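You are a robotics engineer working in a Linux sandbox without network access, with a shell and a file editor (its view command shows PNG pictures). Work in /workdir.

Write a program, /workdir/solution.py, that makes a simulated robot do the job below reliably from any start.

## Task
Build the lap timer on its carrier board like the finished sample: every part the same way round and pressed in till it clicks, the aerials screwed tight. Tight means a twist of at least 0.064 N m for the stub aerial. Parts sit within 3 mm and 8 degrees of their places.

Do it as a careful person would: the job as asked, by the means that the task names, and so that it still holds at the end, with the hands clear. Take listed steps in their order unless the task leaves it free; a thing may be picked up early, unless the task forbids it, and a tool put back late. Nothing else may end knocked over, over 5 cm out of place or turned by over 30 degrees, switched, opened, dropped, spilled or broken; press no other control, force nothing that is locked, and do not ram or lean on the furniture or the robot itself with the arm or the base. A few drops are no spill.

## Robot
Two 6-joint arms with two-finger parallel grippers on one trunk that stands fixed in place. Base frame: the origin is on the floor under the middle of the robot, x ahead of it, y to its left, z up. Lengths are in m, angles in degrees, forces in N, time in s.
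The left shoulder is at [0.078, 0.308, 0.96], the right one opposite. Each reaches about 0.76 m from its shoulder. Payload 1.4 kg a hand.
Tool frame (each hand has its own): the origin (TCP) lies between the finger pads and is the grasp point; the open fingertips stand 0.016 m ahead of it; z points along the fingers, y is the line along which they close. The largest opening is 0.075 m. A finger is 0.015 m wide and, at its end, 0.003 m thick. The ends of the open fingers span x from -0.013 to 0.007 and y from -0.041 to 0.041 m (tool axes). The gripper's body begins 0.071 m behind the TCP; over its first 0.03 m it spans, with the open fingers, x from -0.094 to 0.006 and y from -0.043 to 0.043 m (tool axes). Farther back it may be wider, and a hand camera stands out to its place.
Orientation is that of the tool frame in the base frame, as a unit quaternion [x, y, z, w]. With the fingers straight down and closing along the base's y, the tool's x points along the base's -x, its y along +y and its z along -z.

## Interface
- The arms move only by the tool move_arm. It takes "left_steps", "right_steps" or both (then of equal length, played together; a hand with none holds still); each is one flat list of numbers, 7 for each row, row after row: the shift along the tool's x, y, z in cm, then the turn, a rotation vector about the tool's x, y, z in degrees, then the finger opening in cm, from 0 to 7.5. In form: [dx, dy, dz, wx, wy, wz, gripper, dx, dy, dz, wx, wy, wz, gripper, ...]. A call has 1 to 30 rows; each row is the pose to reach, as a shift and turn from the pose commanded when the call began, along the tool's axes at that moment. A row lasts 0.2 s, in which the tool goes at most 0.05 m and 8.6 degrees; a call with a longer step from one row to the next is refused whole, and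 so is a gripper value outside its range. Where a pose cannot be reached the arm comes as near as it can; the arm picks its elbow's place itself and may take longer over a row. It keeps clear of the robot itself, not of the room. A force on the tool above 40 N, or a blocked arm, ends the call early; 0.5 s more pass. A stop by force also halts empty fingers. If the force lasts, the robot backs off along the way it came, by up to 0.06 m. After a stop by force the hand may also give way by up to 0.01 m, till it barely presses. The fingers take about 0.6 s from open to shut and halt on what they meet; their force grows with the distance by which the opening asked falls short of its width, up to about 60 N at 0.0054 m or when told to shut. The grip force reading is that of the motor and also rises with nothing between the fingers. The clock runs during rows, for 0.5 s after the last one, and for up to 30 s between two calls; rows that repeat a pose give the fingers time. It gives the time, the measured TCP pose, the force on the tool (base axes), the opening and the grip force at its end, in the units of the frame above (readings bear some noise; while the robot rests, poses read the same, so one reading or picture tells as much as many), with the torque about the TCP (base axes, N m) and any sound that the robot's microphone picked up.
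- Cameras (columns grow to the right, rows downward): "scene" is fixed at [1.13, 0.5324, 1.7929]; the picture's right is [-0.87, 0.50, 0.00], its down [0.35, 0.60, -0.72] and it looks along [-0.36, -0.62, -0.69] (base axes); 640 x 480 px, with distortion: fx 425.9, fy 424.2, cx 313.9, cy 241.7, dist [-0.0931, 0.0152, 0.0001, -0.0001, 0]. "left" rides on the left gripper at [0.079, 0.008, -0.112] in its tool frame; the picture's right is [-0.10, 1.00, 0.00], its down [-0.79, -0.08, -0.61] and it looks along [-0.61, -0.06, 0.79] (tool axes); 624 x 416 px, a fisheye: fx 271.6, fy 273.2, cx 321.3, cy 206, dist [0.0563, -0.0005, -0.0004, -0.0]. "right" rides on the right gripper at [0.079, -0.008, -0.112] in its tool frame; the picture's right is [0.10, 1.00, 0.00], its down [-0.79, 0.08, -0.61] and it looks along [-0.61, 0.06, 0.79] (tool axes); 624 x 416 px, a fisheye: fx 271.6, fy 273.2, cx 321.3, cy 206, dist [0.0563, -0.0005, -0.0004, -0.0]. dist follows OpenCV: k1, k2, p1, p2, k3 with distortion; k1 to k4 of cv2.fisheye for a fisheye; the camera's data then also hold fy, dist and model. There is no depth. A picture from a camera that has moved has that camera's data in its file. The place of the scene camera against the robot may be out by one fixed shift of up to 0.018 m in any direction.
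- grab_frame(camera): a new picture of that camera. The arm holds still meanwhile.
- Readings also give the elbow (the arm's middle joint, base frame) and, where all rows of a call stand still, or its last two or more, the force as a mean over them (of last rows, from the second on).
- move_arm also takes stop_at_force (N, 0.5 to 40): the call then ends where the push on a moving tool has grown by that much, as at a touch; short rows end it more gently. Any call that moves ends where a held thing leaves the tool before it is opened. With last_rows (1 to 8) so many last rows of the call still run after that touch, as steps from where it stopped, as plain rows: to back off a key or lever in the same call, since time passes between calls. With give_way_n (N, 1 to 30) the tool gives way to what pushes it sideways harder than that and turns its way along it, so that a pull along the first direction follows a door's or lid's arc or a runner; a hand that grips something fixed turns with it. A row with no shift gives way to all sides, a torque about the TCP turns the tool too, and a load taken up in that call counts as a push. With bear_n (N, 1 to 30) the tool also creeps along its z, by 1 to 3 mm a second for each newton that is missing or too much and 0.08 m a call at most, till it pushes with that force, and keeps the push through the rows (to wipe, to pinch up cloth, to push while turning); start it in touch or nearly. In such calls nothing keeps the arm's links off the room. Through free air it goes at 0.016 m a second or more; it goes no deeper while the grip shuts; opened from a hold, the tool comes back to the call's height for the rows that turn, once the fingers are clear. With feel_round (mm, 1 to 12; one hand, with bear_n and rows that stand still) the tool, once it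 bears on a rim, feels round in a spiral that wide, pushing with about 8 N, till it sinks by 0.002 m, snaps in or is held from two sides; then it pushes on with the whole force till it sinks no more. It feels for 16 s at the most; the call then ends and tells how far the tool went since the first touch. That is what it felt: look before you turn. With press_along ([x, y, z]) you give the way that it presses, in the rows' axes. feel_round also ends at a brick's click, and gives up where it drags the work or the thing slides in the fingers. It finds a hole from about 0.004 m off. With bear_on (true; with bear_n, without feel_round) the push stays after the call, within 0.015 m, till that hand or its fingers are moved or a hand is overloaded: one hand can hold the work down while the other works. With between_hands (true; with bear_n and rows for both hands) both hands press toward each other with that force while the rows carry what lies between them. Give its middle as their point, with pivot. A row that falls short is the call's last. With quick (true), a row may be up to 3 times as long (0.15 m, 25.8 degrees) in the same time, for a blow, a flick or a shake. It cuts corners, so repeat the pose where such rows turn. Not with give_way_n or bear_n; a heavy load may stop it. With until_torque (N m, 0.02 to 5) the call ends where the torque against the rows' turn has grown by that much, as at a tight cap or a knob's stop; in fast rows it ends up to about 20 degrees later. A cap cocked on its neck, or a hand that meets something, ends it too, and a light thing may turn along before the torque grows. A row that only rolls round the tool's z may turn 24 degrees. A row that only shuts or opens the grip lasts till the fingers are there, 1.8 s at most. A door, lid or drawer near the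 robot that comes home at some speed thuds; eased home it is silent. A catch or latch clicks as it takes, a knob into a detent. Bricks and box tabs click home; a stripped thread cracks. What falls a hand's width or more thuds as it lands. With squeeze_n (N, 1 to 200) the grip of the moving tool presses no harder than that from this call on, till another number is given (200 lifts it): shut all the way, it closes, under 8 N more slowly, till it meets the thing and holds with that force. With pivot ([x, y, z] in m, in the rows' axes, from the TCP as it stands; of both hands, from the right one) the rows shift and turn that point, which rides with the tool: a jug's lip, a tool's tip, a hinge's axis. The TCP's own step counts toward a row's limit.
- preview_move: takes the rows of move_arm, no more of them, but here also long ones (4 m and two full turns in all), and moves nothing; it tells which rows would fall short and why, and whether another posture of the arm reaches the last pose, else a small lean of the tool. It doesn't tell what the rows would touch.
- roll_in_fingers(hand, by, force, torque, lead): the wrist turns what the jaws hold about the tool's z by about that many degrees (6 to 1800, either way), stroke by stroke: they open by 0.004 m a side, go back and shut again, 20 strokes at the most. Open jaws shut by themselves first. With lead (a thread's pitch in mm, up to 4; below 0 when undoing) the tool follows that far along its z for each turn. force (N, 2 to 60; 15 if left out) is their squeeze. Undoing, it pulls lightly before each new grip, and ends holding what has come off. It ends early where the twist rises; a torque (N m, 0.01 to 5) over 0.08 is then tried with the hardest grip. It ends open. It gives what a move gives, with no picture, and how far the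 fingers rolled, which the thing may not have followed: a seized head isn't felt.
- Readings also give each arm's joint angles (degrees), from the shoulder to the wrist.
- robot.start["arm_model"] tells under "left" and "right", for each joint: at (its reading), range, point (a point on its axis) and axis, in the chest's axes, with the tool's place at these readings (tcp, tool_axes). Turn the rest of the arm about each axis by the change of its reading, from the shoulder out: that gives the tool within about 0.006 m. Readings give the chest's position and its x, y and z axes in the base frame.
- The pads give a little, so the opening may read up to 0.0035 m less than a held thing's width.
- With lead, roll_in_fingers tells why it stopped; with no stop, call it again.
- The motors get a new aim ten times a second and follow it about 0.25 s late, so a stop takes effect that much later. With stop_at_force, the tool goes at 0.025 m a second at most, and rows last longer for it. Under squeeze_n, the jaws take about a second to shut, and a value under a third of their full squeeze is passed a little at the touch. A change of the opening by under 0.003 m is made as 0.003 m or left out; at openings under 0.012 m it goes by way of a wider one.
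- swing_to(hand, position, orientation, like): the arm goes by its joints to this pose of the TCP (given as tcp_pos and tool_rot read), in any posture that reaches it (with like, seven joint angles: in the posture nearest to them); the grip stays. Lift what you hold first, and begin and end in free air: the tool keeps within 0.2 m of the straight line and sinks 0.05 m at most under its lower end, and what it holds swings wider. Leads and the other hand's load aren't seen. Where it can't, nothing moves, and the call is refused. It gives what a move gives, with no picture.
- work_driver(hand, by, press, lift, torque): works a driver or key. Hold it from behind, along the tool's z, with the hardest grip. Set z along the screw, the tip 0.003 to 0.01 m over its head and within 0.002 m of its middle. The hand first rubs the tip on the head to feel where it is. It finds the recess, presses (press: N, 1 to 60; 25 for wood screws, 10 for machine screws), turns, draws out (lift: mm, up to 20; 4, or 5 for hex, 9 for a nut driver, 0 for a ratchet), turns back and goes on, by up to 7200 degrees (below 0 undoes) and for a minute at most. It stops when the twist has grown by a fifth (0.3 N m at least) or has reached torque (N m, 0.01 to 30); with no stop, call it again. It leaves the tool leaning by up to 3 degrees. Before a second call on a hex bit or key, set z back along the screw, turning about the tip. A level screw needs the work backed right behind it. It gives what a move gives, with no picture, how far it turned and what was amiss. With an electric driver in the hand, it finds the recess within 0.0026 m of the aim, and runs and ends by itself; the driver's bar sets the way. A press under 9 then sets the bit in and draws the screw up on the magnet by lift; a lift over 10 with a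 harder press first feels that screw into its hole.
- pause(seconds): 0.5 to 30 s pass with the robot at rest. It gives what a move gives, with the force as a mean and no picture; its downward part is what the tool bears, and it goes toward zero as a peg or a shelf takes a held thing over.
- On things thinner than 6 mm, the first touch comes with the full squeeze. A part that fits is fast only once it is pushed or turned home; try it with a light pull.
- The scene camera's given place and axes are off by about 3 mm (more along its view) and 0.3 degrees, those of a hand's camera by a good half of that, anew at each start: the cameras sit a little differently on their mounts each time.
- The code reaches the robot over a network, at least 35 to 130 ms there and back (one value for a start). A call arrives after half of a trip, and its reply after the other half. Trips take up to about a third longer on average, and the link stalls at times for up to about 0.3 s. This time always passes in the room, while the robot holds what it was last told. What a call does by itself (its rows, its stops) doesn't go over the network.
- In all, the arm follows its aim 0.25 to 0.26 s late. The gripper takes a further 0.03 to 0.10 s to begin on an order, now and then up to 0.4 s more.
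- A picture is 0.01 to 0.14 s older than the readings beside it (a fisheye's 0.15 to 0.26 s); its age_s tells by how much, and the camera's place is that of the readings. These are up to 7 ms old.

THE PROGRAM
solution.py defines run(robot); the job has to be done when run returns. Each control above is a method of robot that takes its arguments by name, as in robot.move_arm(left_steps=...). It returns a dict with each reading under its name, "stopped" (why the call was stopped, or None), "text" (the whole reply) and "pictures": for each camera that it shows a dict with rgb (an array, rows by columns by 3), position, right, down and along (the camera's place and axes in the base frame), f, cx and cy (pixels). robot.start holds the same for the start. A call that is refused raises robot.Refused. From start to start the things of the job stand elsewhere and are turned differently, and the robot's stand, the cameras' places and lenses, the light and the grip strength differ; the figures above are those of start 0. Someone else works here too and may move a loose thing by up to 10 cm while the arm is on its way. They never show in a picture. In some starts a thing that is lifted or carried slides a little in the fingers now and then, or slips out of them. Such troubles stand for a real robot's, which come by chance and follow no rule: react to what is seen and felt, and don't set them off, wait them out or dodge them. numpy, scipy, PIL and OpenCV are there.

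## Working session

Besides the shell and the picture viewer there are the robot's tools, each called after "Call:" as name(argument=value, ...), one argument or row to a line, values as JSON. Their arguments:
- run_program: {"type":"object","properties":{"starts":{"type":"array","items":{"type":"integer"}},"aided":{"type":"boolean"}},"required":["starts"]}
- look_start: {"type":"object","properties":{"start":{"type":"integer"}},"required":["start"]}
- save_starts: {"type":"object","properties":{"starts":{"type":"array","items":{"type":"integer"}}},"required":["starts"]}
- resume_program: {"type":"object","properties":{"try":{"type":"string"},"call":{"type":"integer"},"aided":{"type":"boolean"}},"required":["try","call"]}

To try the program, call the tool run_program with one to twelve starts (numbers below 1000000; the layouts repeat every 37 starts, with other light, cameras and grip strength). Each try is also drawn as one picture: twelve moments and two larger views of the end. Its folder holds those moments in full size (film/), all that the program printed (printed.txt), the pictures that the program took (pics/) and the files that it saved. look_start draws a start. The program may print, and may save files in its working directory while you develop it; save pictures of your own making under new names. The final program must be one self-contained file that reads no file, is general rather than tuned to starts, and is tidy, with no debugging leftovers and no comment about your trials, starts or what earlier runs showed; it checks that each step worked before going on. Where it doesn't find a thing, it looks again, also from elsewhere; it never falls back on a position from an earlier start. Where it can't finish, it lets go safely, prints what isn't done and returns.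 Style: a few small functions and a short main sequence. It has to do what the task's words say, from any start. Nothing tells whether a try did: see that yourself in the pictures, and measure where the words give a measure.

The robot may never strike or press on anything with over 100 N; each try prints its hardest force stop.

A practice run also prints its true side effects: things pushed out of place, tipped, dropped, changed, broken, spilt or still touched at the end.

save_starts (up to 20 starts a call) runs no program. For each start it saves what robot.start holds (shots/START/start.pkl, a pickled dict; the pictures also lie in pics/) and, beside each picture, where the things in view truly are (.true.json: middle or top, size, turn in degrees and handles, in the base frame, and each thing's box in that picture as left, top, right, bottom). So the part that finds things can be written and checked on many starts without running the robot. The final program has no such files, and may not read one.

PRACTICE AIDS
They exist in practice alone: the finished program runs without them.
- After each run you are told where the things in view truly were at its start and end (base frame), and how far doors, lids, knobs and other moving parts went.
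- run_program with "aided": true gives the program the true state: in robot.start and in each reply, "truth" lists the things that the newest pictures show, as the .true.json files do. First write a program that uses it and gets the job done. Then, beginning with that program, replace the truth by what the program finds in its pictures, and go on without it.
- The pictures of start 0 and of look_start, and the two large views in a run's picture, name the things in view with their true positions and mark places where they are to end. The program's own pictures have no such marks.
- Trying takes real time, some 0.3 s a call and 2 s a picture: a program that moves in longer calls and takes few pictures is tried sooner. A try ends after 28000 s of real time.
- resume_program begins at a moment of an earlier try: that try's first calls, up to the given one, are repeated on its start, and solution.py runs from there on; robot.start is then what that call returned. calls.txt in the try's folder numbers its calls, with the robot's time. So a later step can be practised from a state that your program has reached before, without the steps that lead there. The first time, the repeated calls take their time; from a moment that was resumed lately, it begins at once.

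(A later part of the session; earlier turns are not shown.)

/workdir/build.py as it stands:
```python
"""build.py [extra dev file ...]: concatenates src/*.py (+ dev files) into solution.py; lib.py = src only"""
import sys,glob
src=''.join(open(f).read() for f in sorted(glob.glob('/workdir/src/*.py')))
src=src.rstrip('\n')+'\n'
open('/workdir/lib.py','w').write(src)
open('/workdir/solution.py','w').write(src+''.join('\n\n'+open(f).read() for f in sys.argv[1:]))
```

```bash
cd /workdir && cat src/e_arm.py
```

```text
# ---------------------------------------------------------------- the arms

DOWN = turn('y', 180)
WRIST = np.array([-44, 0, -166.3])
UPPER_ARM, FOREARM, ELBOW_KINK = 264.0, np.hypot(245, 60), np.degrees(np.arctan2(60, 245))
LIMITS = np.array([(-100, 75), (-60, 117), (ELBOW_KINK + 12, 170), (-87.5, 87.5), (3, 177), (-117.5, 117.5)]).T
STIFFNESS = np.array([80, 80, 80, 10, 10, 10]) * 1e3  # N mm per radian
SPARE_REACH = 6  # mm; an arm that is stretched farther starts to swing when it touches something
FRICTION, RUN_UP = .27, 1.0  # how far a joint lags in its direction of motion, and the way that brings this about
LONGEST_PUSH = 300  # how far a command may lie beyond the hand
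TRUNK = np.array([(97, 0, -125, 1), (-95, 0, -85, 1)]), (170, 215)  # two points of the hand and the least x for each
PARKED = np.array([-50, 5, 100, 70, 90, 0.])

# Unknowns of an arm: six joint offsets, the camera's shift and turn on its mount, three joints' sag, two links' lengths.
ERROR_SPREAD = np.r_[1.2, [2] * 5, 1.2, 1.2, 1.7, [.15] * 3, .4, .7, 2, 4, 4]
USUAL_SAG = np.array([0, 1.8, 7.5])


def forward(side, joints, longer=(0, 0)):
    q = np.moveaxis(joints, -1, 0)
    return (at(60, 300 * side, 960) @ turn('z', -side * q[0]) @ at(20) @ turn('y', q[1]) @ at(z=UPPER_ARM + longer[0])
            @ turn('y', q[2] - 90 - ELBOW_KINK) @ at(FOREARM + longer[1]) @ turn('y', q[3] - 90 + ELBOW_KINK) @ at(z=-74)
            @ turn('x', side * (q[4] - 90)) @ turn('z', side * q[5]) @ DOWN @ at(*-WRIST))


def inverse(side, pose, longer=(0, 0)):
    """The joints for a pose in the base frame, and how much farther the arm could stretch."""
    upper, fore = UPPER_ARM + longer[0], FOREARM + longer[1]
    x, y, z = np.moveaxis(origin(pose) + pose[..., :3, :3] @ WRIST - [60, 300 * side, 960], -1, 0)
    heading = np.degrees(np.arctan2(y, x))
    hand = turn('z', -heading) @ pose @ DOWN
    pitch = np.arctan2(hand[..., 0, 2], hand[..., 2, 2])
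    lean, roll = -np.arcsin(np.clip(hand[..., 1, 2], -1, 1)), np.arctan2(hand[..., 1, 0], hand[..., 1, 1])
    out, up = np.hypot(x, y) - 20 + 74 * np.sin(pitch), z + 74 * np.cos(pitch)
    bend = np.arccos(np.clip((out ** 2 + up ** 2 - upper ** 2 - fore ** 2) / (2 * upper * fore), -1, .996))
    shoulder = np.degrees(np.arctan2(out, up) - np.arctan2(fore * np.sin(bend), upper + fore * np.cos(bend)))
    elbow = np.degrees(bend) + ELBOW_KINK
    joints = np.stack([-side * heading, shoulder, elbow, np.degrees(pitch) - shoulder - elbow + 180,
                       90 + side * np.degrees(lean), side * np.degrees(roll)], -1)
    return joints, upper + fore - np.hypot(out, up)


def misreading(joints, errors):
    """By how much the joints truly stand off their readings."""
    upper, fore, hand = np.moveaxis(np.radians(np.cumsum(joints[..., 1:4], -1)), -1, 0)
    wrist_load = .1 * np.sin(hand)
    elbow_load = wrist_load + .454 * np.sin(fore - np.radians(ELBOW_KINK))
    loads = np.stack([elbow_load + .792 * np.sin(upper), elbow_load, wrist_load], -1)
    offsets = errors[:6] + np.zeros_like(joints)
    offsets[..., 1:4] += (USUAL_SAG + errors[12:15]) * loads
    return offsets


def pointing(point, yaw=0.0, pitch=0.0):
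    """A hand pose with level jaws: straight down, leant forward by pitch, then turned by yaw."""
    return at(*point) @ turn('z', yaw) @ turn('y', -np.asarray(pitch)) @ DOWN


def hull_points(opening):
    """Points all over the hand's surface and its camera."""
    points = [(x, y, z) for x, z in ((95, -96), (97, -130), (60, -96), (35, -85), (8, -71), (20, -150), (-50, -150))
              for y in (-24, -12, 0, 12, 24)]
    depths = np.r_[16, 13, 9, 4, -4, -13, -25, -38, -48, -71]
    for side in (1, -1):
        rings = finger_rings(opening, side).reshape(len(FINGER), -1)
        rings = np.stack([np.interp(-depths, -FINGER[:, 0], column) for column in rings.T], 1).reshape(-1, 4, 3)
        points += [*rings.reshape(-1, 3), *(rings[:, 1] + rings[:, 2]) / 2, *(rings[:2, 0] + rings[:2, 3]) / 2]
    return np.array(points, float)


class Arm:
    """One arm with its camera. It is moved by true poses; what it is told makes up for its known errors."""

    def __init__(self, rig, name, side):
        self.rig, self.name, self.side = rig, name, side
        self.lens = Lens(rig.robot.start['pictures'][name])
        self.errors = np.zeros(len(ERROR_SPREAD))
        self.tcp_sightings = []
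        self.opening = 75.0
        self.load = np.zeros((0, 3))
        self.note(rig.robot.start)
        self.aim, self.lag, self.stopped = self.joints, np.zeros(6), None

    def note(self, reply):
        axes = Rotation.from_quat(reply[self.name + '_tool_rot']).as_matrix()
        self.joints = inverse(self.side, frame(axes, np.multiply(reply[self.name + '_tcp_pos'], 1e3)))[0]
        self.width = reply[self.name + '_grip_width'] * 1e3
        self.rig.heard += str(reply.get('heard') or '')
        self.rig.time = reply['time']

    def mount(self, errors):
        nominal = at(78.9, 7.7 * self.side, -112.3) @ turn('z', 90 + 5.6 * self.side) @ turn('x', -37.75)
        return nominal @ step(errors[6:12])

    def pose_at(self, joints):
        return self.rig.base @ forward(self.side, joints + misreading(joints, self.errors), self.errors[15:])

    @property
    def pose(self):
        return self.pose_at(self.joints)

    def solve(self, pose):
        """The joints to tell for a pose, or for the nearest one within reach."""
        joints = inverse(self.side, inv(self.rig.base) @ pose, self.errors[15:])[0]
        return np.clip(joints - misreading(joints - misreading(joints, self.errors), self.errors), *LIMITS)

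    def slack(self, poses):
        """How far poses are from the arm's limits, in degrees, with 2 mm of reach counted as one."""
        poses = inv(self.rig.base) @ poses
        joints, stretch = inverse(self.side, poses, self.errors[15:])
        joints = joints - misreading(joints, self.errors)
        room = np.minimum(stretch - SPARE_REACH, (poses[..., 0, :] @ TRUNK[0].T - TRUNK[1]).min(-1))
        return np.minimum(np.minimum(joints - LIMITS[0], LIMITS[1] - joints).min(-1), room / 2)

    def rows(self, start, path, stride, swing=8.0):
        """Spaces rows along a path of joints, by at most so many mm and degrees."""
        path = np.vstack([start, path])
        path = np.linspace(path[:-1], path[1:], 6, axis=1).reshape(-1, 6)
        poses = forward(self.side, path)
        steps = gap(poses[:-1], poses[1:])
        effort = np.r_[0, np.cumsum(np.maximum(norm(steps[:, :3], axis=1) / stride, norm(steps[:, 3:], axis=1) / swing))]
        marks = np.linspace(0, effort[-1], int(effort[-1]) + 2)[1:]
        return np.stack([np.interp(marks, effort, column) for column in path.T], 1)

    def send(self, rows, **options):
        """Plays rows of joints."""
        for chunk in np.array_split(rows, (len(rows) + 29) // 30):
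            steps = gap(forward(self.side, self.aim), forward(self.side, chunk))
            steps = np.c_[steps[:, :3] / 10, steps[:, 3:], np.full(len(chunk), self.opening / 10)]
            reply = self.rig.robot.move_arm(**{self.name + '_steps': steps.ravel().tolist()}, **options)
            self.note(reply)
            self.aim, self.stopped = chunk[-1], reply['stopped']
            if self.stopped or any('out of reach' in key for key in reply):
                return self.rig.renew(self)

    def renew(self):
        """Commands the arm's aim outright; all other moves are steps from the last command."""
        for _ in range(3):
            pose = forward(self.side, self.aim)
            try:
                reply = self.rig.robot.swing_to(
                    hand=self.name, position=(origin(pose) / 1e3).tolist(), like=np.insert(self.aim, 2, 0).tolist(),
                    orientation=Rotation.from_matrix(pose[:3, :3]).as_quat().tolist())
            except self.rig.robot.Refused:
                return
            self.note(reply)
            if not reply['stopped']:
                return
            self.aim = self.joints

    def play(self, path, stride=40.0, swing=8.0, rest=1, **options):
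        rows = self.rows(self.aim, path, stride, swing)
        self.send(np.vstack([rows, *[rows[-1]] * rest]), **options)

    def sweep(self, commands, counts):
        """Goes through the commands in so many rows each. An arm that strains counts as blocked where a call ends."""
        ends = np.vstack([self.aim, commands])
        self.send(np.vstack([np.linspace(a, b, max(count, len(self.rows(a, b, 45))) + 1)[1:]
                             for a, b, count in zip(ends, ends[1:], counts)]))

    def line(self, start, end):
        change = gap(start, end)
        shares = np.linspace(0, 1, 13)[1:]
        return self.solve(np.array([start @ step(change * share) for share in shares]))

    def follow(self, path, **options):
        """Plays a path of joints, each told ahead by as much as its friction keeps it back."""
        self.play(np.clip(path + FRICTION * np.tanh(3 * np.gradient(path, axis=0)), *LIMITS), **options)

    def go(self, *poses, **options):
        """Moves through the poses in straight lines."""
        poses = [self.pose_at(self.aim), *poses]
        self.play(np.vstack([self.line(a, b) for a, b in zip(poses, poses[1:])]), **options)

    def lower(self, pose, height, touching=False):
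        """Comes straight down to a pose, and learns by how much the joints lag there. Gives the shift that is left.

        A run-up makes every joint arrive from a known side, so that its friction acts alike each time.
        """
        path = self.solve(at(z=np.linspace(height, 0, 5)) @ pose)
        way = np.sign(path[-1] - path[0] + .1)
        path = np.clip(path + self.lag + way * FRICTION, *LIMITS)
        run_up = np.clip(path[0] - way * (RUN_UP - way * (path[-1] - path[0])).clip(0), *LIMITS)
        self.send(np.vstack([self.rows(self.aim, path[0], 15), run_up, run_up, self.rows(run_up, path, 7), path[-1]]))
        miss = origin(pose) - origin(self.pose)
        if not touching and np.abs(miss).max() < 5:
            self.lag = self.lag + self.solve(pose) - self.joints
            self.lag /= max(np.abs(self.lag).max() / 1.5, 1)
        return miss

    def hover(self, pose):
        """Travels to a pose in free air and comes down to it as it will come down to the work below."""
        for last_try in (False, True):
            self.travel(at(z=12) @ pose, rest=0)
            self.lag = np.zeros(6)
            if np.abs(self.lower(pose, 12)).max() < 7 or last_try:
                return
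            self.rig.renew(self)

    def lift(self, height, stride=15):
        self.go(at(z=height) @ self.pose, stride=stride)

    def raised(self, poses):
        """The poses, lifted till the hand and its load clear all that stands on the bench."""
        points = np.r_[hull_points(self.width), self.load] @ np.swapaxes(poses[:, :3, :3], 1, 2) + origin(poses)[:, None]
        need = (height_at(self.rig.skyline, points) - points[..., 2]).max(1)
        return at(z=maximum_filter1d(need, 5).clip(0)) @ poses

    def rise(self, stride=20):
        self.go(*self.raised(self.pose[None]), stride=stride, rest=0)

    def travel(self, pose, rest=1):
        """Goes up, across by the joints and down to a pose."""
        for _ in range(3):
            start, goal = self.pose_at(self.aim), self.solve(pose)
            across = self.raised(self.pose_at(np.linspace(self.aim, goal, 25)))
            up = self.rows(self.aim, self.line(start, across[0]), 30)
            over = self.rows(up[-1], self.solve(across), 42)
            down = self.rows(over[-1], self.line(across[-1], pose), 22)
            self.send(np.vstack([up, over, over[-1], down, *[down[-1]] * rest]))
            if self.stopped or np.abs(self.aim - goal).max() < 4:
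                break
        if self.stopped:
            raise Trouble('the %s arm was stopped on its way' % self.name)

    def park(self):
        if np.abs(self.aim - PARKED).max() > 3:
            self.travel(self.pose_at(PARKED), rest=0)

    def grip(self, opening, **options):
        self.opening = opening
        self.play(self.aim, **options)

    def pushing(self, pose, point, force):
        """The command with which the soft joints, held in a pose, push on a point with a force."""
        joints = self.solve(pose)
        changes = self.pose_at(joints + np.eye(6) * 1e-3) @ inv(self.pose_at(joints))
        torques = (changes[:, :3] @ np.r_[point, 1] - point) @ force / np.radians(1e-3)
        commands = np.clip(joints + np.degrees(torques / STIFFNESS) * np.linspace(0, 1, 60)[:, None], *LIMITS)
        ahead = norm(origin(forward(self.side, commands)) - origin(forward(self.side, joints)), axis=1)
        return commands[ahead < LONGEST_PUSH][-1]

    def look(self):
        reply = self.rig.robot.grab_frame(camera=self.name)
        picture = reply['pictures'][self.name]
        self.rig.heard += str(reply.get('heard') or '')
        left, _, right = np.linalg.svd(np.stack([picture['right'], picture['down'], picture['along']], 1))
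        camera = frame(left @ right, np.multiply(picture['position'], 1e3))
        self.joints = inverse(self.side, camera @ inv(self.mount(np.zeros(12))))[0]
        mount = self.mount(self.errors)
        return View(picture['rgb'], self.lens, self.pose @ mount, mount, self.width, self.joints)

    def viewpoint(self, point, distance, yaws=(0, 20, -20), steepest=-10):
        """An easy pose from which the point shows well clear of the fingers."""
        shoulder = put(self.rig.base, [60, 300 * self.side, 960])
        heading = np.degrees(np.arctan2(*(point - shoulder)[1::-1]))
        pitch, yaw = (a.ravel() for a in np.meshgrid(np.arange(steepest, 56, 4), yaws))
        mount = self.mount(self.errors)
        poses = pointing(point, heading + yaw, pitch) @ at(*-put(mount @ turn('x', 19), [0, 0, distance]))
        return self.raised(poses[[np.argmin(pitch + np.abs(yaw) / 5 + 9 * np.maximum(8 - self.slack(poses), 0))]])[0]


def locate_carrier(picture):
    """The base frame in the carrier's, roughly, from the green board and the pink mat in the scene picture."""
    xs, ys = np.arange(200, 900, 2), np.arange(-800, 600, 2)
    ground = np.stack(np.broadcast_arrays(xs[:, None], ys, CARRIER_HEIGHT), -1) / 1e3 - picture['position']
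    seen = ground.reshape(-1, 3) @ np.stack([picture['right'], picture['down'], picture['along']], 1)
    matrix = np.array([[picture['f'], 0, picture['cx']], [0, picture['fy'], picture['cy']], [0, 0, 1]])
    pixels = cv2.projectPoints(seen, np.zeros(3), np.zeros(3), matrix, np.array(picture['dist'], float))[0]
    top = cv2.remap(picture['rgb'], pixels.reshape(len(xs), len(ys), 2).astype(F32), None, cv2.INTER_LINEAR) + F32(8)
    red, green, blue = np.moveaxis(top, -1, 0)

    def count(mask, length, width):
        return cv2.boxFilter(mask.astype(F32), -1, (width // 2, length // 2), normalize=False)

    board, mat = (green > 1.12 * blue) & (green > 1.02 * red), (red > 1.15 * green) & (blue > green)
    score = 2 * count(board, 140, 220) - count(board, 170, 250) + np.roll(count(mat, 126, 280), (36, 144), (0, 1)) / 2
    row, column = np.unravel_index(score.argmax(), score.shape)
    return at(-xs[row], -ys[column], -CARRIER_HEIGHT)


class Rig:
    """Both arms and where the robot stands against the carrier."""

    def __init__(self, robot):
        self.robot, self.time, self.heard = robot, 0.0, ''
        self.base = locate_carrier(robot.start['pictures']['scene'])
        self.arms = Arm(self, 'right', -1), Arm(self, 'left', 1)
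        self.sightings = {arm: [] for arm in self.arms}
        self.skyline = np.full(MAP_SIZE, 80, F32)
        self.renew()

    def renew(self, astray=None):
        """At the start and after a stop the commands of both arms are not known. An arm that is astray stays so."""
        if astray:
            astray.aim = np.clip(astray.joints, *LIMITS)
        for arm in self.arms:
            arm.renew()

    def use(self, arm):
        for other in self.arms:
            if other is not arm:
                other.park()

    def arm_near(self, point):
        return self.arms[int(put(inv(self.base), point)[1] > 0)]

    def learn(self, arm, view, information):
        """Fits the robot's stand and the arms' errors to all the camera poses that the carrier has shown."""
        weights = np.linalg.cholesky(inv(inv(information + np.eye(6) * 1e-4) + inv(spread(.9, .9, .9, .3, .3, .3)))).T
        self.sightings[arm].append((view.joints, inv(view.camera), weights))

        def unpack(x):
            return turn('z', x[2]) @ at(x[0], x[1], -CARRIER_HEIGHT), np.split(x[3:], 2)

        def misses(x):
            (base, both), terms = unpack(x), [x[2:3] / .25]
            for a, errors in zip(self.arms, both):
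                terms.append(errors / ERROR_SPREAD)
                if self.sightings[a]:
                    joints, boards, trust = map(np.array, zip(*self.sightings[a]))
                    cameras = base @ forward(a.side, joints + misreading(joints, errors), errors[15:]) @ a.mount(errors)
                    terms.append((trust @ gap(np.eye(4), cameras @ boards)[..., None]).ravel())
                    terms.append((origin(inv(a.mount(errors))) - np.median(a.tcp_sightings, 0)) / [.15, .3, .8])
            return np.concatenate(terms)

        yaw = gap(np.eye(4), self.base)[5]
        x = np.r_[origin(turn('z', -yaw) @ self.base)[:2], yaw, self.arms[0].errors, self.arms[1].errors]
        x = least_squares(misses, x, method='lm').x
        self.base, (self.arms[0].errors, self.arms[1].errors) = unpack(x)

    def calibrate(self, arm):
        """Looks at the carrier from several sides to learn the arm's errors."""
        self.use(arm)
        for y, distance, yaws, steepest in ((20, 250, [0], 5), (0, 200, [-45, -30], 10), (40, 190, [40, 25], 20),
                                            (30, 185, [0], 42), (50, 220, [-20, 20], -10)):
            arm.travel(arm.viewpoint(np.array([-10, y * arm.side, 0]), distance, np.multiply(yaws, arm.side), steepest))
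            view = arm.look()
            arm.tcp_sightings.append(finger_offset(view, arm.mount(np.zeros(12))))
            information = register(view, CARRIER, reaches=(12,) if self.sightings[arm] else (50, 12), doubt=20)
            if information is not None:
                self.learn(arm, view, information)
        if len(self.sightings[arm]) < 2:
            raise Trouble('the %s hand did not find the carrier board' % arm.name)
```

```bash
cd /workdir && sleep 150; cat f1.out; tail -30 runs/fake14/trace.txt | cut -c1-200; grep -c Error runs/fake14/trace.txt
```

```text
[91 140 104/106]    lower 12 0 [ 0.6 -1.7  3.1] lag [-2.6 -3.3 -1.5  1.7 -2.5 -3.1]
[92 140 105/107]    locate v28 m1.00 moved [-0.3  0.1 -0.1  0.  -0.   0.5] reg None
[93 142 105/107]    lower 26 0 [0. 0. 0.] lag [-2.8 -2.  -3.9  3.7 -2.8 -2.3]
[97 151 105/107] TROUBLE the buzzer lay badly and was dragged aside 
[99 154 110/112]    locate v29 m0.98 moved [ 0.5 -0.5  0.1  0.  -0.   5.9] reg None
[99 154 110/112]    locate v29 m0.98 moved [ 0.4 -0.5  0.1 -0.   0.   5.7] reg None
[99 154 111/113]  scan v29 [-158.4 -461.4   -3.3] ['buzzer [-141.2 -471.2   -3. ] yaw 98 tilt 0 q1.00']
[99 154 115/117]   DRAG buzzer [-141.2 -471.2   -3. ] yaw 98 tilt 0 q1.00 right p0 y40 l-0 [-17.3  10.    0. ]
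[101 159 115/117]    lower 12 0 [ 0.5 -1.6  3.1] lag [-2.6 -3.5 -1.1  1.5 -2.5 -3.1]
[102 159 116/118]    locate v30 m1.00 moved [  0.1  -0.2  -0.1   0.   -0.  -30.9] reg None
[103 162 116/118]    lower 26 0 [ 0.  -0.1  0. ] lag [-2.8 -2.2 -3.6  3.5 -2.9 -2.4]
[107 170 116/118] TROUBLE the buzzer lay badly and was dragged aside 
[109 172 121/123]    locate v31 m0.94 moved [ 0.2  0.1  0.1  0.1  0.1 10.7] reg None
[109 172 121/123]    locate v31 m0.94 moved [ 0.3  0.   0.  -0.3  0.1  4.4] reg None
[109 172 122/124]  scan v31 [-158.4 -461.5   -3.1] ['buzzer [-141.1 -471.4   -3. ] yaw 68 tilt 0 q0.95']
[109 172 126/128]   DRAG buzzer [-141.1 -471.4   -3. ] yaw 68 tilt 0 q0.95 right p0 y40 l0 [-17.3  10.    0. ]
[111 176 126/128]    lower 12 0 [ 0.6 -1.7  3.1] lag [-2.6 -3.3 -1.5  1.6 -2.5 -3.1]
[112 176 127/129]    locate v32 m1.00 moved [ 0.  -0.1 -0.1 -0.  -0.1 -2.3] reg None
[113 179 127/129]    lower 26 0 [-0.1 -0.   0.1] lag [-2.7 -3.2 -1.8  2.  -2.5 -2.3]
[117 187 127/129] TROUBLE the buzzer lay badly and was dragged aside 
[119 190 131/133]    locate v33 m0.95 moved [ 0.2  0.   0.  -0.  -0.  38.7] reg None
[119 190 132/134]  scan v33 [-158.4 -461.4   -3.2] ['buzzer [-141.1 -471.2   -3.1] yaw 79 tilt 0 q0.96']
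[119 190 136/138]   DRAG buzzer [-141.1 -471.2   -3.1] yaw 79 tilt 0 q0.96 right p0 y40 l-0 [-17.3  10.    0. ]
[121 194 136/138]    lower 12 0 [ 0.5 -1.7  3.1] lag [-2.6 -3.3 -1.4  1.6 -2.5 -3.1]
[122 194 136/138]    locate v34 m1.00 moved [  0.1  -0.2  -0.1   0.   -0.1 -13.1] reg None
[123 197 136/138]    lower 26 0 [-0. -0.  0.] lag [-2.8 -3.  -2.2  2.2 -2.7 -2.4]
[127 205 136/138] TROUBLE the buzzer lay badly and was dragged aside 
[129 208 141/143]    locate v35 m0.97 moved [  0.3  -0.3   0.1   0.1  -0.  -31.9] reg None
[129 208 141/143]    locate v35 m0.97 moved [  0.2  -0.2   0.2   0.1   0.  -23.7] reg None
[129 208 156/158]  scan v35 [-158.4 -461.4   -3.2] ['buzzer [-141.  -471.3   -3. ] yaw 48 tilt 0 q0.99']
0
```

```bash
cd /workdir && pkill -f fake.py; python build.py dev/hooks.py dev/full.py && python -c "import ast;ast.parse(open('solution.py').read())" && tail -3 solution.py | cut -c1-100
```

```text
PATIENCE=3500
```

Call:
run_program(
  starts=[643,645,651,653,662,631,632,637,639,642,649,654],
)

```text
start 643: the program ran to its end; ended at 3593 s after 1547 calls; force stops 2, the hardest at 40 N; side effects: lt base tipped; lt base on the floor; lt receiver2 on the floor; lt buzzer on the floor; lt aerial0 on the floor; lt aerial1 on the floor; picture: runs/033_start643/film.png
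truly, at the start (base frame, m): video receiver module middle [0.487, -0.195, 0.768], turned -165.0 degrees; video receiver module middle [0.709, -0.101, 0.768], turned 142.0 degrees; video receiver module middle [0.534, 0.058, 0.768], turned 101.0 degrees; video receiver module middle [0.496, 0.108, 0.768], turned 56.0 degrees; green processor module middle [0.484, -0.057, 0.768], turned -175.0 degrees; purple logger module middle [0.56, -0.266, 0.773], turned 50.0 degrees; blue display module middle [0.487, -0.293, 0.767], turned -86.0 degrees; red power module middle [0.655, -0.17, 0.768], turned -67.0 degrees; round buzzer middle [0.51, -0.421, 0.769], turned -25.0 degrees; yellow fuse middle [0.543, -0.49, 0.766], turned -159.0 degrees; round cell middle [0.551, 0.23, 0.779], turned -170.0 degrees; round cell middle [0.584, 0.362, 0.779], turned -91.0 degrees; stub aerial middle [0.669, 0.296, 0.776], turned -33.0 degrees; stub aerial middle [0.529, 0.188, 0.766], turned -103.0 degrees; stub aerial middle [0.546, 0.12, 0.766], turned 103.0 degrees; stub aerial middle [0.536, -0.028, 0.766], turned -132.0 degrees
truly, at the end (base frame, m): video receiver module middle [0.487, -0.195, 0.768], turned -165.0 degrees; video receiver module middle [0.709, -0.105, 0.768], turned 140.0 degrees; video receiver module middle [0.513, -0.001, 0.768], turned -90.0 degrees; green processor module middle [0.484, -0.058, 0.768], turned -177.0 degrees; purple logger module middle [0.561, -0.266, 0.773], turned 50.0 degrees; blue display module middle [0.487, -0.293, 0.767], turned -86.0 degrees; red power module middle [0.655, -0.17, 0.768], turned -67.0 degrees; round cell middle [0.657, 0.366, 0.784], turned -45.0 degrees; round cell middle [0.51, 0.506, 0.749], turned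 -175.0 degrees; green key cap middle [0.88, 0.407, 0.746], turned 91.0 degrees; menu knob middle [0.516, 0.415, 0.773], turned -15.0 degrees; dusting brush middle [0.544, 0.713, 0.785], turned -92.0 degrees; cell holder middle [0.595, 0.408, 0.767], turned -82.0 degrees
Not done: buzzer, video receiver, video receiver, video receiver, video receiver, power module, display, processor, logger, cell, cell, green key cap, red key cap, menu knob

start 645: the program ran to its end; ended at 3574 s after 1462 calls; force stops 0; side effects: none; picture: runs/033_start645/film.png
truly, at the start (base frame, m): video receiver module middle [0.463, 0.089, 0.768], turned 177.0 degrees; video receiver module middle [0.474, -0.017, 0.768], turned 120.0 degrees; video receiver module middle [0.491, -0.078, 0.774], turned -90.0 degrees; video receiver module middle [0.633, -0.046, 0.768], turned 145.0 degrees; green processor module middle [0.541, -0.061, 0.771], turned -163.0 degrees; purple logger module middle [0.484, 0.043, 0.767], turned 9.0 degrees; blue display module middle [0.473, -0.394, 0.767], turned -8.0 degrees; red power module middle [0.437, -0.262, 0.77], turned 10.0 degrees; round buzzer middle [0.489, -0.157, 0.775], turned 18.0 degrees; yellow fuse middle [0.598, -0.093, 0.769], turned -125.0 degrees; round cell middle [0.674, 0.259, 0.778], turned 13.0 degrees; round cell middle [0.467, 0.188, 0.769], turned 72.0 degrees; stub aerial middle [0.472, 0.257, 0.776], turned 57.0 degrees; stub aerial middle [0.667, 0.299, 0.776], turned 84.0 degrees; stub aerial middle [0.436, 0.389, 0.766], turned 149.0 degrees; stub aerial middle [0.589, 0.261, 0.776], turned 20.0 degrees
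truly, at the end (base frame, m): video receiver module middle [0.628, 0.071, 0.779], turned -90.0 degrees; video receiver module middle [0.628, 0.017, 0.779], turned -91.0 degrees; video receiver module middle [0.629, 0.126, 0.779], turned -91.0 degrees; video receiver module middle [0.629, 0.18, 0.78], turned -91.0 degrees; green processor module middle [0.567, 0.103, 0.779], turned -91.0 degrees; purple logger module middle [0.484, 0.043, 0.767], turned 9.0 degrees; blue display module middle [0.588, 0.055, 0.778], turned -90.0 degrees; red power module middle [0.569, 0.019, 0.783], turned -169.0 degrees; round buzzer middle [0.656, 0.044, 0.78], turned 0.0 degrees; yellow fuse middle [0.612, -0.12, 0.767], turned -44.0 degrees; round cell middle [0.674, 0.259, 0.778], turned 13.0 degrees; round cell middle [0.467, 0.188, 0.769], turned 72.0 degrees; stub aerial middle [0.656, 0.017, 0.801], turned 151.0 degrees; stub aerial middle [0.657, 0.179, 0.801], turned 15.0 degrees; stub aerial middle [0.657, 0.125, 0.801], turned -122.0 degrees; stub aerial middle [0.656, 0.071, 0.801], turned -151.0 degrees
Not done: fuse, power module, logger, cell, cell, green key cap, red key cap, menu knob

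start 651: the program ran to its end; ended at 3537 s after 1540 calls; force stops 2, the hardest at 40 N; side effects: none; picture: runs/033_start651/film.png
truly, at the start (base frame, m): video receiver module middle [0.448, -0.148, 0.774], turned -91.0 degrees; video receiver module middle [0.563, -0.159, 0.768], turned -8.0 degrees; video receiver module middle [0.425, 0.04, 0.768], turned 49.0 degrees; video receiver module middle [0.426, -0.046, 0.768], turned 21.0 degrees; green processor module middle [0.459, -0.206, 0.774], turned 34.0 degrees; purple logger module middle [0.453, -0.424, 0.767], turned 29.0 degrees; blue display module middle [0.513, -0.297, 0.773], turned -91.0 degrees; red power module middle [0.386, -0.161, 0.768], turned 179.0 degrees; round buzzer middle [0.396, -0.094, 0.769], turned 27.0 degrees; yellow fuse middle [0.407, -0.419, 0.766], turned -22.0 degrees; round cell middle [0.52, 0.346, 0.779], turned -97.0 degrees; round cell middle [0.48, 0.172, 0.769], turned 1.0 degrees; stub aerial middle [0.64, 0.205, 0.766], turned -47.0 degrees; stub aerial middle [0.464, 0.332, 0.776], turned -30.0 degrees; stub aerial middle [0.375, 0.323, 0.766], turned -139.0 degrees; stub aerial middle [0.403, 0.379, 0.766], turned 120.0 degrees
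truly, at the end (base frame, m): video receiver module middle [0.588, 0.061, 0.779], turned -77.0 degrees; video receiver module middle [0.565, 0.167, 0.779], turned -78.0 degrees; video receiver module middle [0.577, 0.114, 0.779], turned -78.0 degrees; video receiver module middle [0.6, 0.009, 0.779], turned -78.0 degrees; green processor module middle [0.521, 0.078, 0.779], turned -77.0 degrees; purple logger module middle [0.521, 0.078, 0.787], turned -76.0 degrees; blue display module middle [0.553, 0.036, 0.779], turned -78.0 degrees; red power module middle [0.564, -0.011, 0.78], turned -77.0 degrees; yellow fuse middle [0.598, 0.147, 0.781], turned 102.0 degrees; round cell middle [0.525, 0.145, 0.782], turned -78.0 degrees; round cell middle [0.49, 0.137, 0.782], turned -77.0 degrees; stub aerial middle [0.592, 0.173, 0.804], turned 60.0 degrees; stub aerial middle [0.616, 0.068, 0.801], turned -164.0 degrees; stub aerial middle [0.628, 0.015, 0.801], turned 29.0 degrees; stub aerial middle [0.604, 0.12, 0.801], turned -31.0 degrees; red key cap middle [0.461, -0.003, 0.765], turned -155.0 degrees
Not done: stub aerial, red key cap

start 653: the program ran to its end; ended at 3225 s after 1432 calls; force stops 0; side effects: none; picture: runs/033_start653/film.png
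truly, at the start (base frame, m): video receiver module middle [0.488, -0.044, 0.768], turned 59.0 degrees; video receiver module middle [0.51, -0.34, 0.774], turned 7.0 degrees; video receiver module middle [0.443, -0.155, 0.768], turned 95.0 degrees; video receiver module middle [0.521, -0.489, 0.768], turned 0.0 degrees; green processor module middle [0.441, -0.361, 0.768], turned -177.0 degrees; purple logger module middle [0.5, -0.173, 0.773], turned -176.0 degrees; blue display module middle [0.471, -0.1, 0.767], turned 67.0 degrees; red power module middle [0.503, -0.387, 0.774], turned -92.0 degrees; round buzzer middle [0.465, -0.421, 0.775], turned 148.0 degrees; yellow fuse middle [0.68, -0.161, 0.766], turned -84.0 degrees; round cell middle [0.585, 0.235, 0.781], turned -90.0 degrees; round cell middle [0.571, 0.316, 0.779], turned 147.0 degrees; stub aerial middle [0.479, 0.027, 0.766], turned 116.0 degrees; stub aerial middle [0.445, 0.182, 0.766], turned 87.0 degrees; stub aerial middle [0.616, 0.16, 0.776], turned -18.0 degrees; stub aerial middle [0.594, -0.135, 0.766], turned 36.0 degrees
truly, at the end (base frame, m): video receiver module middle [0.627, 0.021, 0.779], turned -92.0 degrees; video receiver module middle [0.625, -0.033, 0.779], turned -92.0 degrees; video receiver module middle [0.63, 0.074, 0.779], turned -92.0 degrees; video receiver module middle [0.623, -0.087, 0.779], turned -93.0 degrees; green processor module middle [0.564, 0.0, 0.779], turned -93.0 degrees; purple logger module middle [0.564, 0.0, 0.787], turned -93.0 degrees; blue display module middle [0.584, -0.048, 0.78], turned -92.0 degrees; red power module middle [0.582, -0.098, 0.78], turned -93.0 degrees; round buzzer middle [0.652, -0.061, 0.78], turned 177.0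 degrees; yellow fuse middle [0.656, 0.047, 0.781], turned 88.0 degrees; round cell middle [0.585, 0.064, 0.782], turned -92.0 degrees; round cell middle [0.623, 0.362, 0.749], turned 175.0 degrees; stub aerial middle [0.653, -0.034, 0.801], turned -135.0 degrees; stub aerial middle [0.655, 0.02, 0.801], turned 178.0 degrees; stub aerial middle [0.658, 0.073, 0.801], turned 164.0 degrees; stub aerial middle [0.651, -0.088, 0.801], turned -27.0 degrees
Not done: cell

start 662: the program ran to its end; ended at 2174 s after 1013 calls; force stops 0; side effects: none; picture: runs/033_start662/film.png
truly, at the start (base frame, m): video receiver module middle [0.314, -0.233, 0.771], turned -94.0 degrees; video receiver module middle [0.358, -0.408, 0.774], turned 173.0 degrees; video receiver module middle [0.287, -0.142, 0.768], turned 138.0 degrees; video receiver module middle [0.456, -0.221, 0.768], turned -109.0 degrees; green processor module middle [0.317, -0.06, 0.768], turned 112.0 degrees; purple logger module middle [0.339, -0.112, 0.767], turned 141.0 degrees; blue display module middle [0.481, -0.159, 0.767], turned -42.0 degrees; red power module middle [0.321, -0.528, 0.768], turned -116.0 degrees; round buzzer middle [0.313, -0.37, 0.775], turned -96.0 degrees; yellow fuse middle [0.351, -0.474, 0.766], turned 56.0 degrees; round cell middle [0.388, 0.275, 0.779], turned 176.0 degrees; round cell middle [0.312, 0.124, 0.769], turned -21.0 degrees; stub aerial middle [0.449, 0.167, 0.776], turned 152.0 degrees; stub aerial middle [0.416, 0.173, 0.776], turned 37.0 degrees; stub aerial middle [0.385, 0.182, 0.776], turned 50.0 degrees; stub aerial middle [0.536, 0.223, 0.766], turned -5.0 degrees
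truly, at the end (base frame, m): video receiver module middle [0.48, -0.027, 0.779], turned -90.0 degrees; video receiver module middle [0.48, 0.028, 0.779], turned -90.0 degrees; video receiver module middle [0.48, 0.082, 0.779], turned -89.0 degrees; video receiver module middle [0.48, -0.08, 0.779], turned -90.0 degrees; green processor module middle [0.418, 0.005, 0.779], turned -90.0 degrees; purple logger module middle [0.418, 0.005, 0.787], turned -89.0 degrees; blue display module middle [0.44, -0.043, 0.779], turned -90.0 degrees; red power module middle [0.44, -0.092, 0.779], turned -90.0 degrees; round cell middle [0.4, 0.069, 0.782], turned -90.0 degrees; round cell middle [0.436, 0.069, 0.782], turned -90.0 degrees; stub aerial middle [0.508, -0.08, 0.801], turned -103.0 degrees; green key cap middle [0.4, -0.06, 0.781], turned -106.0 degrees; menu knob middle [0.4, -0.092, 0.786], turned 97.0 degrees; dusting brush middle [0.345, 0.613, 0.785], turned -90.0 degrees; air blower middle [0.435, 0.633, 0.799], turned -90.0 degrees; antistatic pad middle [0.375, -0.291, 0.763], turned -90.0 degrees
The lap timer is built.

start 631: the program ran to its end; ended at 2717 s after 1272 calls; force stops 1, the hardest at 40 N; side effects: none; picture: runs/033_start631/film.png
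truly, at the start (base frame, m): video receiver module middle [0.507, -0.205, 0.768], turned 145.0 degrees; video receiver module middle [0.288, -0.39, 0.768], turned -102.0 degrees; video receiver module middle [0.292, -0.294, 0.768], turned 169.0 degrees; video receiver module middle [0.341, -0.064, 0.768], turned 101.0 degrees; green processor module middle [0.367, -0.479, 0.774], turned -89.0 degrees; purple logger module middle [0.376, -0.332, 0.773], turned -115.0 degrees; blue display module middle [0.352, -0.256, 0.773], turned 35.0 degrees; red power module middle [0.293, -0.466, 0.768], turned 99.0 degrees; round buzzer middle [0.311, -0.537, 0.769], turned -158.0 degrees; yellow fuse middle [0.351, -0.523, 0.766], turned -32.0 degrees; round cell middle [0.435, 0.185, 0.781], turned -90.0 degrees; round cell middle [0.399, 0.264, 0.779], turned 168.0 degrees; stub aerial middle [0.326, 0.087, 0.772], turned -166.0 degrees; stub aerial middle [0.432, 0.124, 0.776], turned -140.0 degrees; stub aerial middle [0.297, 0.153, 0.766], turned 91.0 degrees; stub aerial middle [0.468, 0.229, 0.776], turned -109.0 degrees
truly, at the end (base frame, m): video receiver module middle [0.479, 0.031, 0.78], turned -91.0 degrees; video receiver module middle [0.478, -0.077, 0.779], turned -90.0 degrees; video receiver module middle [0.478, -0.131, 0.779], turned -91.0 degrees; video receiver module middle [0.479, -0.023, 0.779], turned -90.0 degrees; green processor module middle [0.417, -0.045, 0.779], turned -90.0 degrees; purple logger module middle [0.417, -0.045, 0.787], turned -90.0 degrees; blue display module middle [0.438, -0.093, 0.779], turned -90.0 degrees; red power module middle [0.438, -0.142, 0.779], turned -90.0 degrees; round buzzer middle [0.506, -0.104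, 0.78], turned 179.0 degrees; yellow fuse middle [0.507, 0.004, 0.781], turned 89.0 degrees; round cell middle [0.435, 0.019, 0.782], turned -91.0 degrees; round cell middle [0.399, 0.019, 0.782], turned -91.0 degrees; stub aerial middle [0.506, -0.131, 0.801], turned -4.0 degrees; stub aerial middle [0.507, 0.031, 0.801], turned 103.0 degrees; green key cap middle [0.398, -0.11, 0.781], turned 115.0 degrees; menu knob middle [0.398, -0.142, 0.786], turned -110.0 degrees
The lap timer is built.

start 632: the program ran to its end; ended at 2318 s after 1053 calls; force stops 0; side effects: none; picture: runs/033_start632/film.png
truly, at the start (base frame, m): video receiver module middle [0.415, -0.304, 0.774], turned 77.0 degrees; video receiver module middle [0.481, -0.082, 0.774], turned -109.0 degrees; video receiver module middle [0.528, -0.06, 0.768], turned -31.0 degrees; video receiver module middle [0.367, 0.216, 0.768], turned 17.0 degrees; green processor module middle [0.408, -0.446, 0.768], turned -134.0 degrees; purple logger module middle [0.577, -0.06, 0.767], turned -16.0 degrees; blue display module middle [0.376, -0.036, 0.767], turned -93.0 degrees; red power module middle [0.36, -0.184, 0.773], turned 105.0 degrees; round buzzer middle [0.413, -0.363, 0.769], turned -140.0 degrees; yellow fuse middle [0.387, -0.131, 0.772], turned -152.0 degrees; round cell middle [0.517, 0.263, 0.779], turned 44.0 degrees; round cell middle [0.501, 0.408, 0.779], turned 177.0 degrees; stub aerial middle [0.416, 0.288, 0.776], turned 154.0 degrees; stub aerial middle [0.424, 0.344, 0.778], turned 129.0 degrees; stub aerial middle [0.465, 0.336, 0.776], turned -168.0 degrees; stub aerial middle [0.376, 0.1, 0.766], turned 156.0 degrees
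truly, at the end (base frame, m): video receiver module middle [0.526, 0.181, 0.779], turned -90.0 degrees; video receiver module middle [0.526, 0.073, 0.779], turned -89.0 degrees; video receiver module middle [0.526, 0.019, 0.779], turned -90.0 degrees; video receiver module middle [0.526, 0.127, 0.779], turned -90.0 degrees; green processor module middle [0.464, 0.104, 0.779], turned -90.0 degrees; purple logger module middle [0.464, 0.103, 0.787], turned -90.0 degrees; blue display module middle [0.486, 0.055, 0.779], turned -90.0 degrees; red power module middle [0.486, 0.007, 0.779], turned -91.0 degrees; round buzzer middle [0.554, 0.046, 0.78], turned -89.0 degrees; yellow fuse middle [0.554, 0.154, 0.781], turned -90.0 degrees; round cell middle [0.482, 0.168, 0.782], turned -90.0 degrees; round cell middle [0.446, 0.168, 0.782], turned -90.0 degrees; stub aerial middle [0.554, 0.127, 0.801], turned 166.0 degrees; stub aerial middle [0.554, 0.019, 0.801], turned -75.0 degrees; stub aerial middle [0.554, 0.181, 0.801], turned 167.0 degrees; stub aerial middle [0.554, 0.073, 0.801], turned -154.0 degrees
The lap timer is built.

start 637: the program ran to its end; ended at 2849 s after 1191 calls; force stops 0; side effects: none; picture: runs/033_start637/film.png
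truly, at the start (base frame, m): video receiver module middle [0.461, -0.439, 0.771], turned -118.0 degrees; video receiver module middle [0.423, -0.069, 0.768], turned 78.0 degrees; video receiver module middle [0.453, -0.141, 0.77], turned -89.0 degrees; video receiver module middle [0.441, -0.232, 0.774], turned -92.0 degrees; green processor module middle [0.554, -0.181, 0.772], turned 90.0 degrees; purple logger module middle [0.39, -0.259, 0.767], turned -18.0 degrees; blue display module middle [0.623, -0.144, 0.767], turned 7.0 degrees; red power module middle [0.406, -0.489, 0.768], turned 124.0 degrees; round buzzer middle [0.399, -0.202, 0.769], turned -52.0 degrees; yellow fuse middle [0.392, -0.349, 0.766], turned -34.0 degrees; round cell middle [0.42, 0.07, 0.769], turned -88.0 degrees; round cell middle [0.518, 0.178, 0.779], turned 11.0 degrees; stub aerial middle [0.574, 0.122, 0.766], turned 94.0 degrees; stub aerial middle [0.471, 0.306, 0.776], turned -163.0 degrees; stub aerial middle [0.517, 0.297, 0.776], turned 74.0 degrees; stub aerial middle [0.391, 0.227, 0.766], turned -16.0 degrees
truly, at the end (base frame, m): video receiver module middle [0.574, -0.086, 0.779], turned -92.0 degrees; video receiver module middle [0.577, 0.022, 0.779], turned -92.0 degrees; video receiver module middle [0.578, 0.076, 0.779], turned -91.0 degrees; video receiver module middle [0.575, -0.032, 0.779], turned -92.0 degrees; green processor module middle [0.514, 0.001, 0.779], turned -92.0 degrees; purple logger module middle [0.514, 0.001, 0.787], turned -92.0 degrees; blue display module middle [0.534, -0.048, 0.779], turned -92.0 degrees; red power module middle [0.533, -0.096, 0.78], turned -91.0 degrees; round buzzer middle [0.602, -0.06, 0.78], turned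 1.0 degrees; yellow fuse middle [0.605, 0.048, 0.781], turned 88.0 degrees; round cell middle [0.534, 0.064, 0.782], turned -92.0 degrees; round cell middle [0.498, 0.065, 0.782], turned -92.0 degrees; stub aerial middle [0.606, 0.075, 0.801], turned 31.0 degrees; stub aerial middle [0.603, -0.033, 0.801], turned 149.0 degrees; stub aerial middle [0.605, 0.021, 0.801], turned -163.0 degrees; stub aerial middle [0.602, -0.087, 0.801], turned 180.0 degrees
The lap timer is built.

start 639: the program ran to its end; ended at 2935 s after 1407 calls; force stops 0; side effects: none; picture: runs/033_start639/film.png
truly, at the start (base frame, m): video receiver module middle [0.49, -0.184, 0.774], turned -95.0 degrees; video receiver module middle [0.437, -0.24, 0.768], turned -76.0 degrees; video receiver module middle [0.662, -0.144, 0.768], turned -48.0 degrees; video receiver module middle [0.464, -0.094, 0.768], turned -99.0 degrees; green processor module middle [0.572, -0.197, 0.774], turned -12.0 degrees; purple logger module middle [0.496, -0.029, 0.767], turned -104.0 degrees; blue display module middle [0.565, -0.344, 0.773], turned -91.0 degrees; red power module middle [0.518, -0.487, 0.768], turned -68.0 degrees; round buzzer middle [0.434, -0.321, 0.769], turned -119.0 degrees; yellow fuse middle [0.492, -0.296, 0.772], turned -72.0 degrees; round cell middle [0.621, 0.308, 0.779], turned 98.0 degrees; round cell middle [0.535, 0.318, 0.779], turned 38.0 degrees; stub aerial middle [0.631, 0.21, 0.776], turned 15.0 degrees; stub aerial middle [0.505, 0.074, 0.766], turned -59.0 degrees; stub aerial middle [0.443, 0.301, 0.766], turned -92.0 degrees; stub aerial middle [0.47, 0.059, 0.766], turned -101.0 degrees
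truly, at the end (base frame, m): video receiver module middle [0.629, -0.029, 0.779], turned -91.0 degrees; video receiver module middle [0.629, 0.025, 0.779], turned -91.0 degrees; video receiver module middle [0.628, -0.083, 0.779], turned -91.0 degrees; video receiver module middle [0.63, 0.079, 0.779], turned -90.0 degrees; green processor module middle [0.567, 0.003, 0.779], turned -91.0 degrees; purple logger module middle [0.567, 0.002, 0.787], turned -91.0 degrees; blue display module middle [0.588, -0.046, 0.778], turned -90.0 degrees; red power module middle [0.588, -0.095, 0.78], turned -91.0 degrees; round buzzer middle [0.656, -0.056, 0.78], turned -92.0 degrees; yellow fuse middle [0.658, 0.052, 0.781], turned 90.0 degrees; round cell middle [0.55, 0.067, 0.782], turned -90.0 degrees; round cell middle [0.586, 0.066, 0.782], turned -90.0 degrees; stub aerial middle [0.658, 0.079, 0.801], turned 180.0 degrees; stub aerial middle [0.656, -0.083, 0.801], turned -178.0 degrees; stub aerial middle [0.657, 0.025, 0.801], turned -179.0 degrees; stub aerial middle [0.657, -0.029, 0.801], turned -179.0 degrees
Not done: green key cap

start 642: the program ran to its end; ended at 2375 s after 1121 calls; force stops 0; side effects: none; picture: runs/033_start642/film.png
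truly, at the start (base frame, m): video receiver module middle [0.346, -0.089, 0.768], turned -134.0 degrees; video receiver module middle [0.506, -0.204, 0.768], turned -3.0 degrees; video receiver module middle [0.365, -0.161, 0.768], turned -84.0 degrees; video receiver module middle [0.34, -0.224, 0.768], turned -36.0 degrees; green processor module middle [0.413, -0.506, 0.774], turned 27.0 degrees; purple logger module middle [0.419, -0.293, 0.773], turned 40.0 degrees; blue display module middle [0.347, -0.455, 0.767], turned 142.0 degrees; red power module middle [0.402, -0.431, 0.774], turned 55.0 degrees; round buzzer middle [0.454, -0.218, 0.769], turned 158.0 degrees; yellow fuse middle [0.331, -0.368, 0.766], turned 33.0 degrees; round cell middle [0.496, 0.129, 0.78], turned 119.0 degrees; round cell middle [0.429, 0.119, 0.779], turned 124.0 degrees; stub aerial middle [0.576, 0.072, 0.766], turned 96.0 degrees; stub aerial middle [0.516, 0.24, 0.776], turned 89.0 degrees; stub aerial middle [0.46, 0.222, 0.776], turned -89.0 degrees; stub aerial middle [0.404, -0.03, 0.766], turned 86.0 degrees
truly, at the end (base frame, m): video receiver module middle [0.528, -0.025, 0.779], turned -91.0 degrees; video receiver module middle [0.529, 0.029, 0.779], turned -91.0 degrees; video receiver module middle [0.527, -0.079, 0.779], turned -91.0 degrees; video receiver module middle [0.526, -0.133, 0.779], turned -91.0 degrees; green processor module middle [0.465, -0.046, 0.779], turned -91.0 degrees; purple logger module middle [0.465, -0.046, 0.787], turned -91.0 degrees; blue display module middle [0.486, -0.095, 0.778], turned -92.0 degrees; red power module middle [0.485, -0.144, 0.78], turned -91.0 degrees; round buzzer middle [0.554, -0.106, 0.78], turned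 180.0 degrees; yellow fuse middle [0.556, 0.002, 0.781], turned 89.0 degrees; round cell middle [0.448, 0.018, 0.782], turned -91.0 degrees; round cell middle [0.484, 0.017, 0.782], turned -92.0 degrees; stub aerial middle [0.557, 0.029, 0.801], turned 21.0 degrees; stub aerial middle [0.555, -0.079, 0.801], turned 167.0 degrees; stub aerial middle [0.556, -0.025, 0.801], turned 180.0 degrees; stub aerial middle [0.554, -0.133, 0.801], turned -167.0 degrees
The lap timer is built.

start 649: the program ran to its end; ended at 3608 s after 1334 calls; force stops 0; side effects: none; picture: runs/033_start649/film.png
truly, at the start (base frame, m): video receiver module middle [0.439, -0.355, 0.768], turned -135.0 degrees; video receiver module middle [0.578, -0.212, 0.774], turned -87.0 degrees; video receiver module middle [0.486, -0.193, 0.774], turned 8.0 degrees; video receiver module middle [0.601, -0.144, 0.771], turned 99.0 degrees; green processor module middle [0.572, -0.266, 0.774], turned -94.0 degrees; purple logger module middle [0.535, -0.175, 0.773], turned 169.0 degrees; blue display module middle [0.502, -0.498, 0.767], turned -103.0 degrees; red power module middle [0.434, -0.258, 0.768], turned 60.0 degrees; round buzzer middle [0.439, -0.203, 0.769], turned 160.0 degrees; yellow fuse middle [0.525, -0.228, 0.772], turned -175.0 degrees; round cell middle [0.586, 0.198, 0.781], turned 95.0 degrees; round cell middle [0.467, 0.298, 0.779], turned -141.0 degrees; stub aerial middle [0.703, 0.169, 0.766], turned -166.0 degrees; stub aerial middle [0.524, 0.163, 0.776], turned 178.0 degrees; stub aerial middle [0.552, 0.133, 0.766], turned -116.0 degrees; stub aerial middle [0.497, 0.064, 0.766], turned 164.0 degrees
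truly, at the end (base frame, m): video receiver module middle [0.629, 0.024, 0.779], turned -91.0 degrees; video receiver module middle [0.627, -0.084, 0.779], turned -92.0 degrees; video receiver module middle [0.628, -0.03, 0.779], turned -91.0 degrees; video receiver module middle [0.63, 0.078, 0.779], turned -91.0 degrees; green processor module middle [0.566, 0.002, 0.779], turned -91.0 degrees; purple logger module middle [0.566, 0.002, 0.787], turned -92.0 degrees; blue display module middle [0.588, -0.046, 0.778], turned -91.0 degrees; red power module middle [0.587, -0.096, 0.779], turned -91.0 degrees; round buzzer middle [0.655, -0.058, 0.78], turned 179.0 degrees; yellow fuse middle [0.657, 0.05, 0.781], turned 89.0 degrees; round cell middle [0.549, 0.066, 0.782], turned -91.0 degrees; round cell middle [0.585, 0.065, 0.782], turned -90.0 degrees; stub aerial middle [0.708, 0.17, 0.766], turned -164.0 degrees; stub aerial middle [0.657, 0.023, 0.801], turned 149.0 degrees; stub aerial middle [0.655, -0.085, 0.801], turned -30.0 degrees; stub aerial middle [0.656, -0.031, 0.801], turned -140.0 degrees
Not done: stub aerial, red key cap, menu knob

start 654: the program ran to its end; ended at 3513 s after 1562 calls; force stops 1, the hardest at 40 N; side effects: none; picture: runs/033_start654/film.png
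truly, at the start (base frame, m): video receiver module middle [0.443, -0.182, 0.771], turned -65.0 degrees; video receiver module middle [0.547, -0.226, 0.774], turned -87.0 degrees; video receiver module middle [0.491, 0.035, 0.768], turned 96.0 degrees; video receiver module middle [0.547, -0.148, 0.771], turned -165.0 degrees; green processor module middle [0.654, -0.15, 0.768], turned -109.0 degrees; purple logger module middle [0.501, -0.217, 0.773], turned -30.0 degrees; blue display module middle [0.469, -0.438, 0.767], turned -162.0 degrees; red power module middle [0.46, -0.357, 0.774], turned -8.0 degrees; round buzzer middle [0.509, -0.367, 0.775], turned -85.0 degrees; yellow fuse middle [0.481, -0.17, 0.772], turned -136.0 degrees; round cell middle [0.589, 0.195, 0.779], turned 3.0 degrees; round cell middle [0.449, 0.302, 0.769], turned 87.0 degrees; stub aerial middle [0.601, 0.308, 0.776], turned 166.0 degrees; stub aerial middle [0.51, 0.14, 0.766], turned -173.0 degrees; stub aerial middle [0.438, 0.104, 0.766], turned 64.0 degrees; stub aerial middle [0.434, 0.166, 0.766], turned -132.0 degrees
truly, at the end (base frame, m): video receiver module middle [0.639, -0.01, 0.783], turned 60.0 degrees; video receiver module middle [0.626, -0.025, 0.779], turned -88.0 degrees; video receiver module middle [0.462, -0.105, 0.768], turned -90.0 degrees; video receiver module middle [0.632, 0.015, 0.779], turned -96.0 degrees; green processor module middle [0.654, -0.15, 0.768], turned -109.0 degrees; purple logger module middle [0.53, -0.3, 0.773], turned 0.0 degrees; blue display module middle [0.469, -0.438, 0.767], turned -162.0 degrees; red power module middle [0.46, -0.358, 0.774], turned -8.0 degrees; round buzzer middle [0.655, -0.051, 0.78], turned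 1.0 degrees; yellow fuse middle [0.651, 0.057, 0.781], turned 92.0 degrees; round cell middle [0.589, 0.195, 0.779], turned 3.0 degrees; round cell middle [0.449, 0.302, 0.769], turned 87.0 degrees; stub aerial middle [0.652, 0.03, 0.801], turned 151.0 degrees; stub aerial middle [0.65, 0.084, 0.801], turned 123.0 degrees; stub aerial middle [0.654, -0.024, 0.801], turned -146.0 degrees; stub aerial middle [0.656, -0.078, 0.801], turned -101.0 degrees
Not done: video receiver, video receiver, video receiver, power module, display, processor, logger, cell, cell, green key cap, red key cap, menu knob
```

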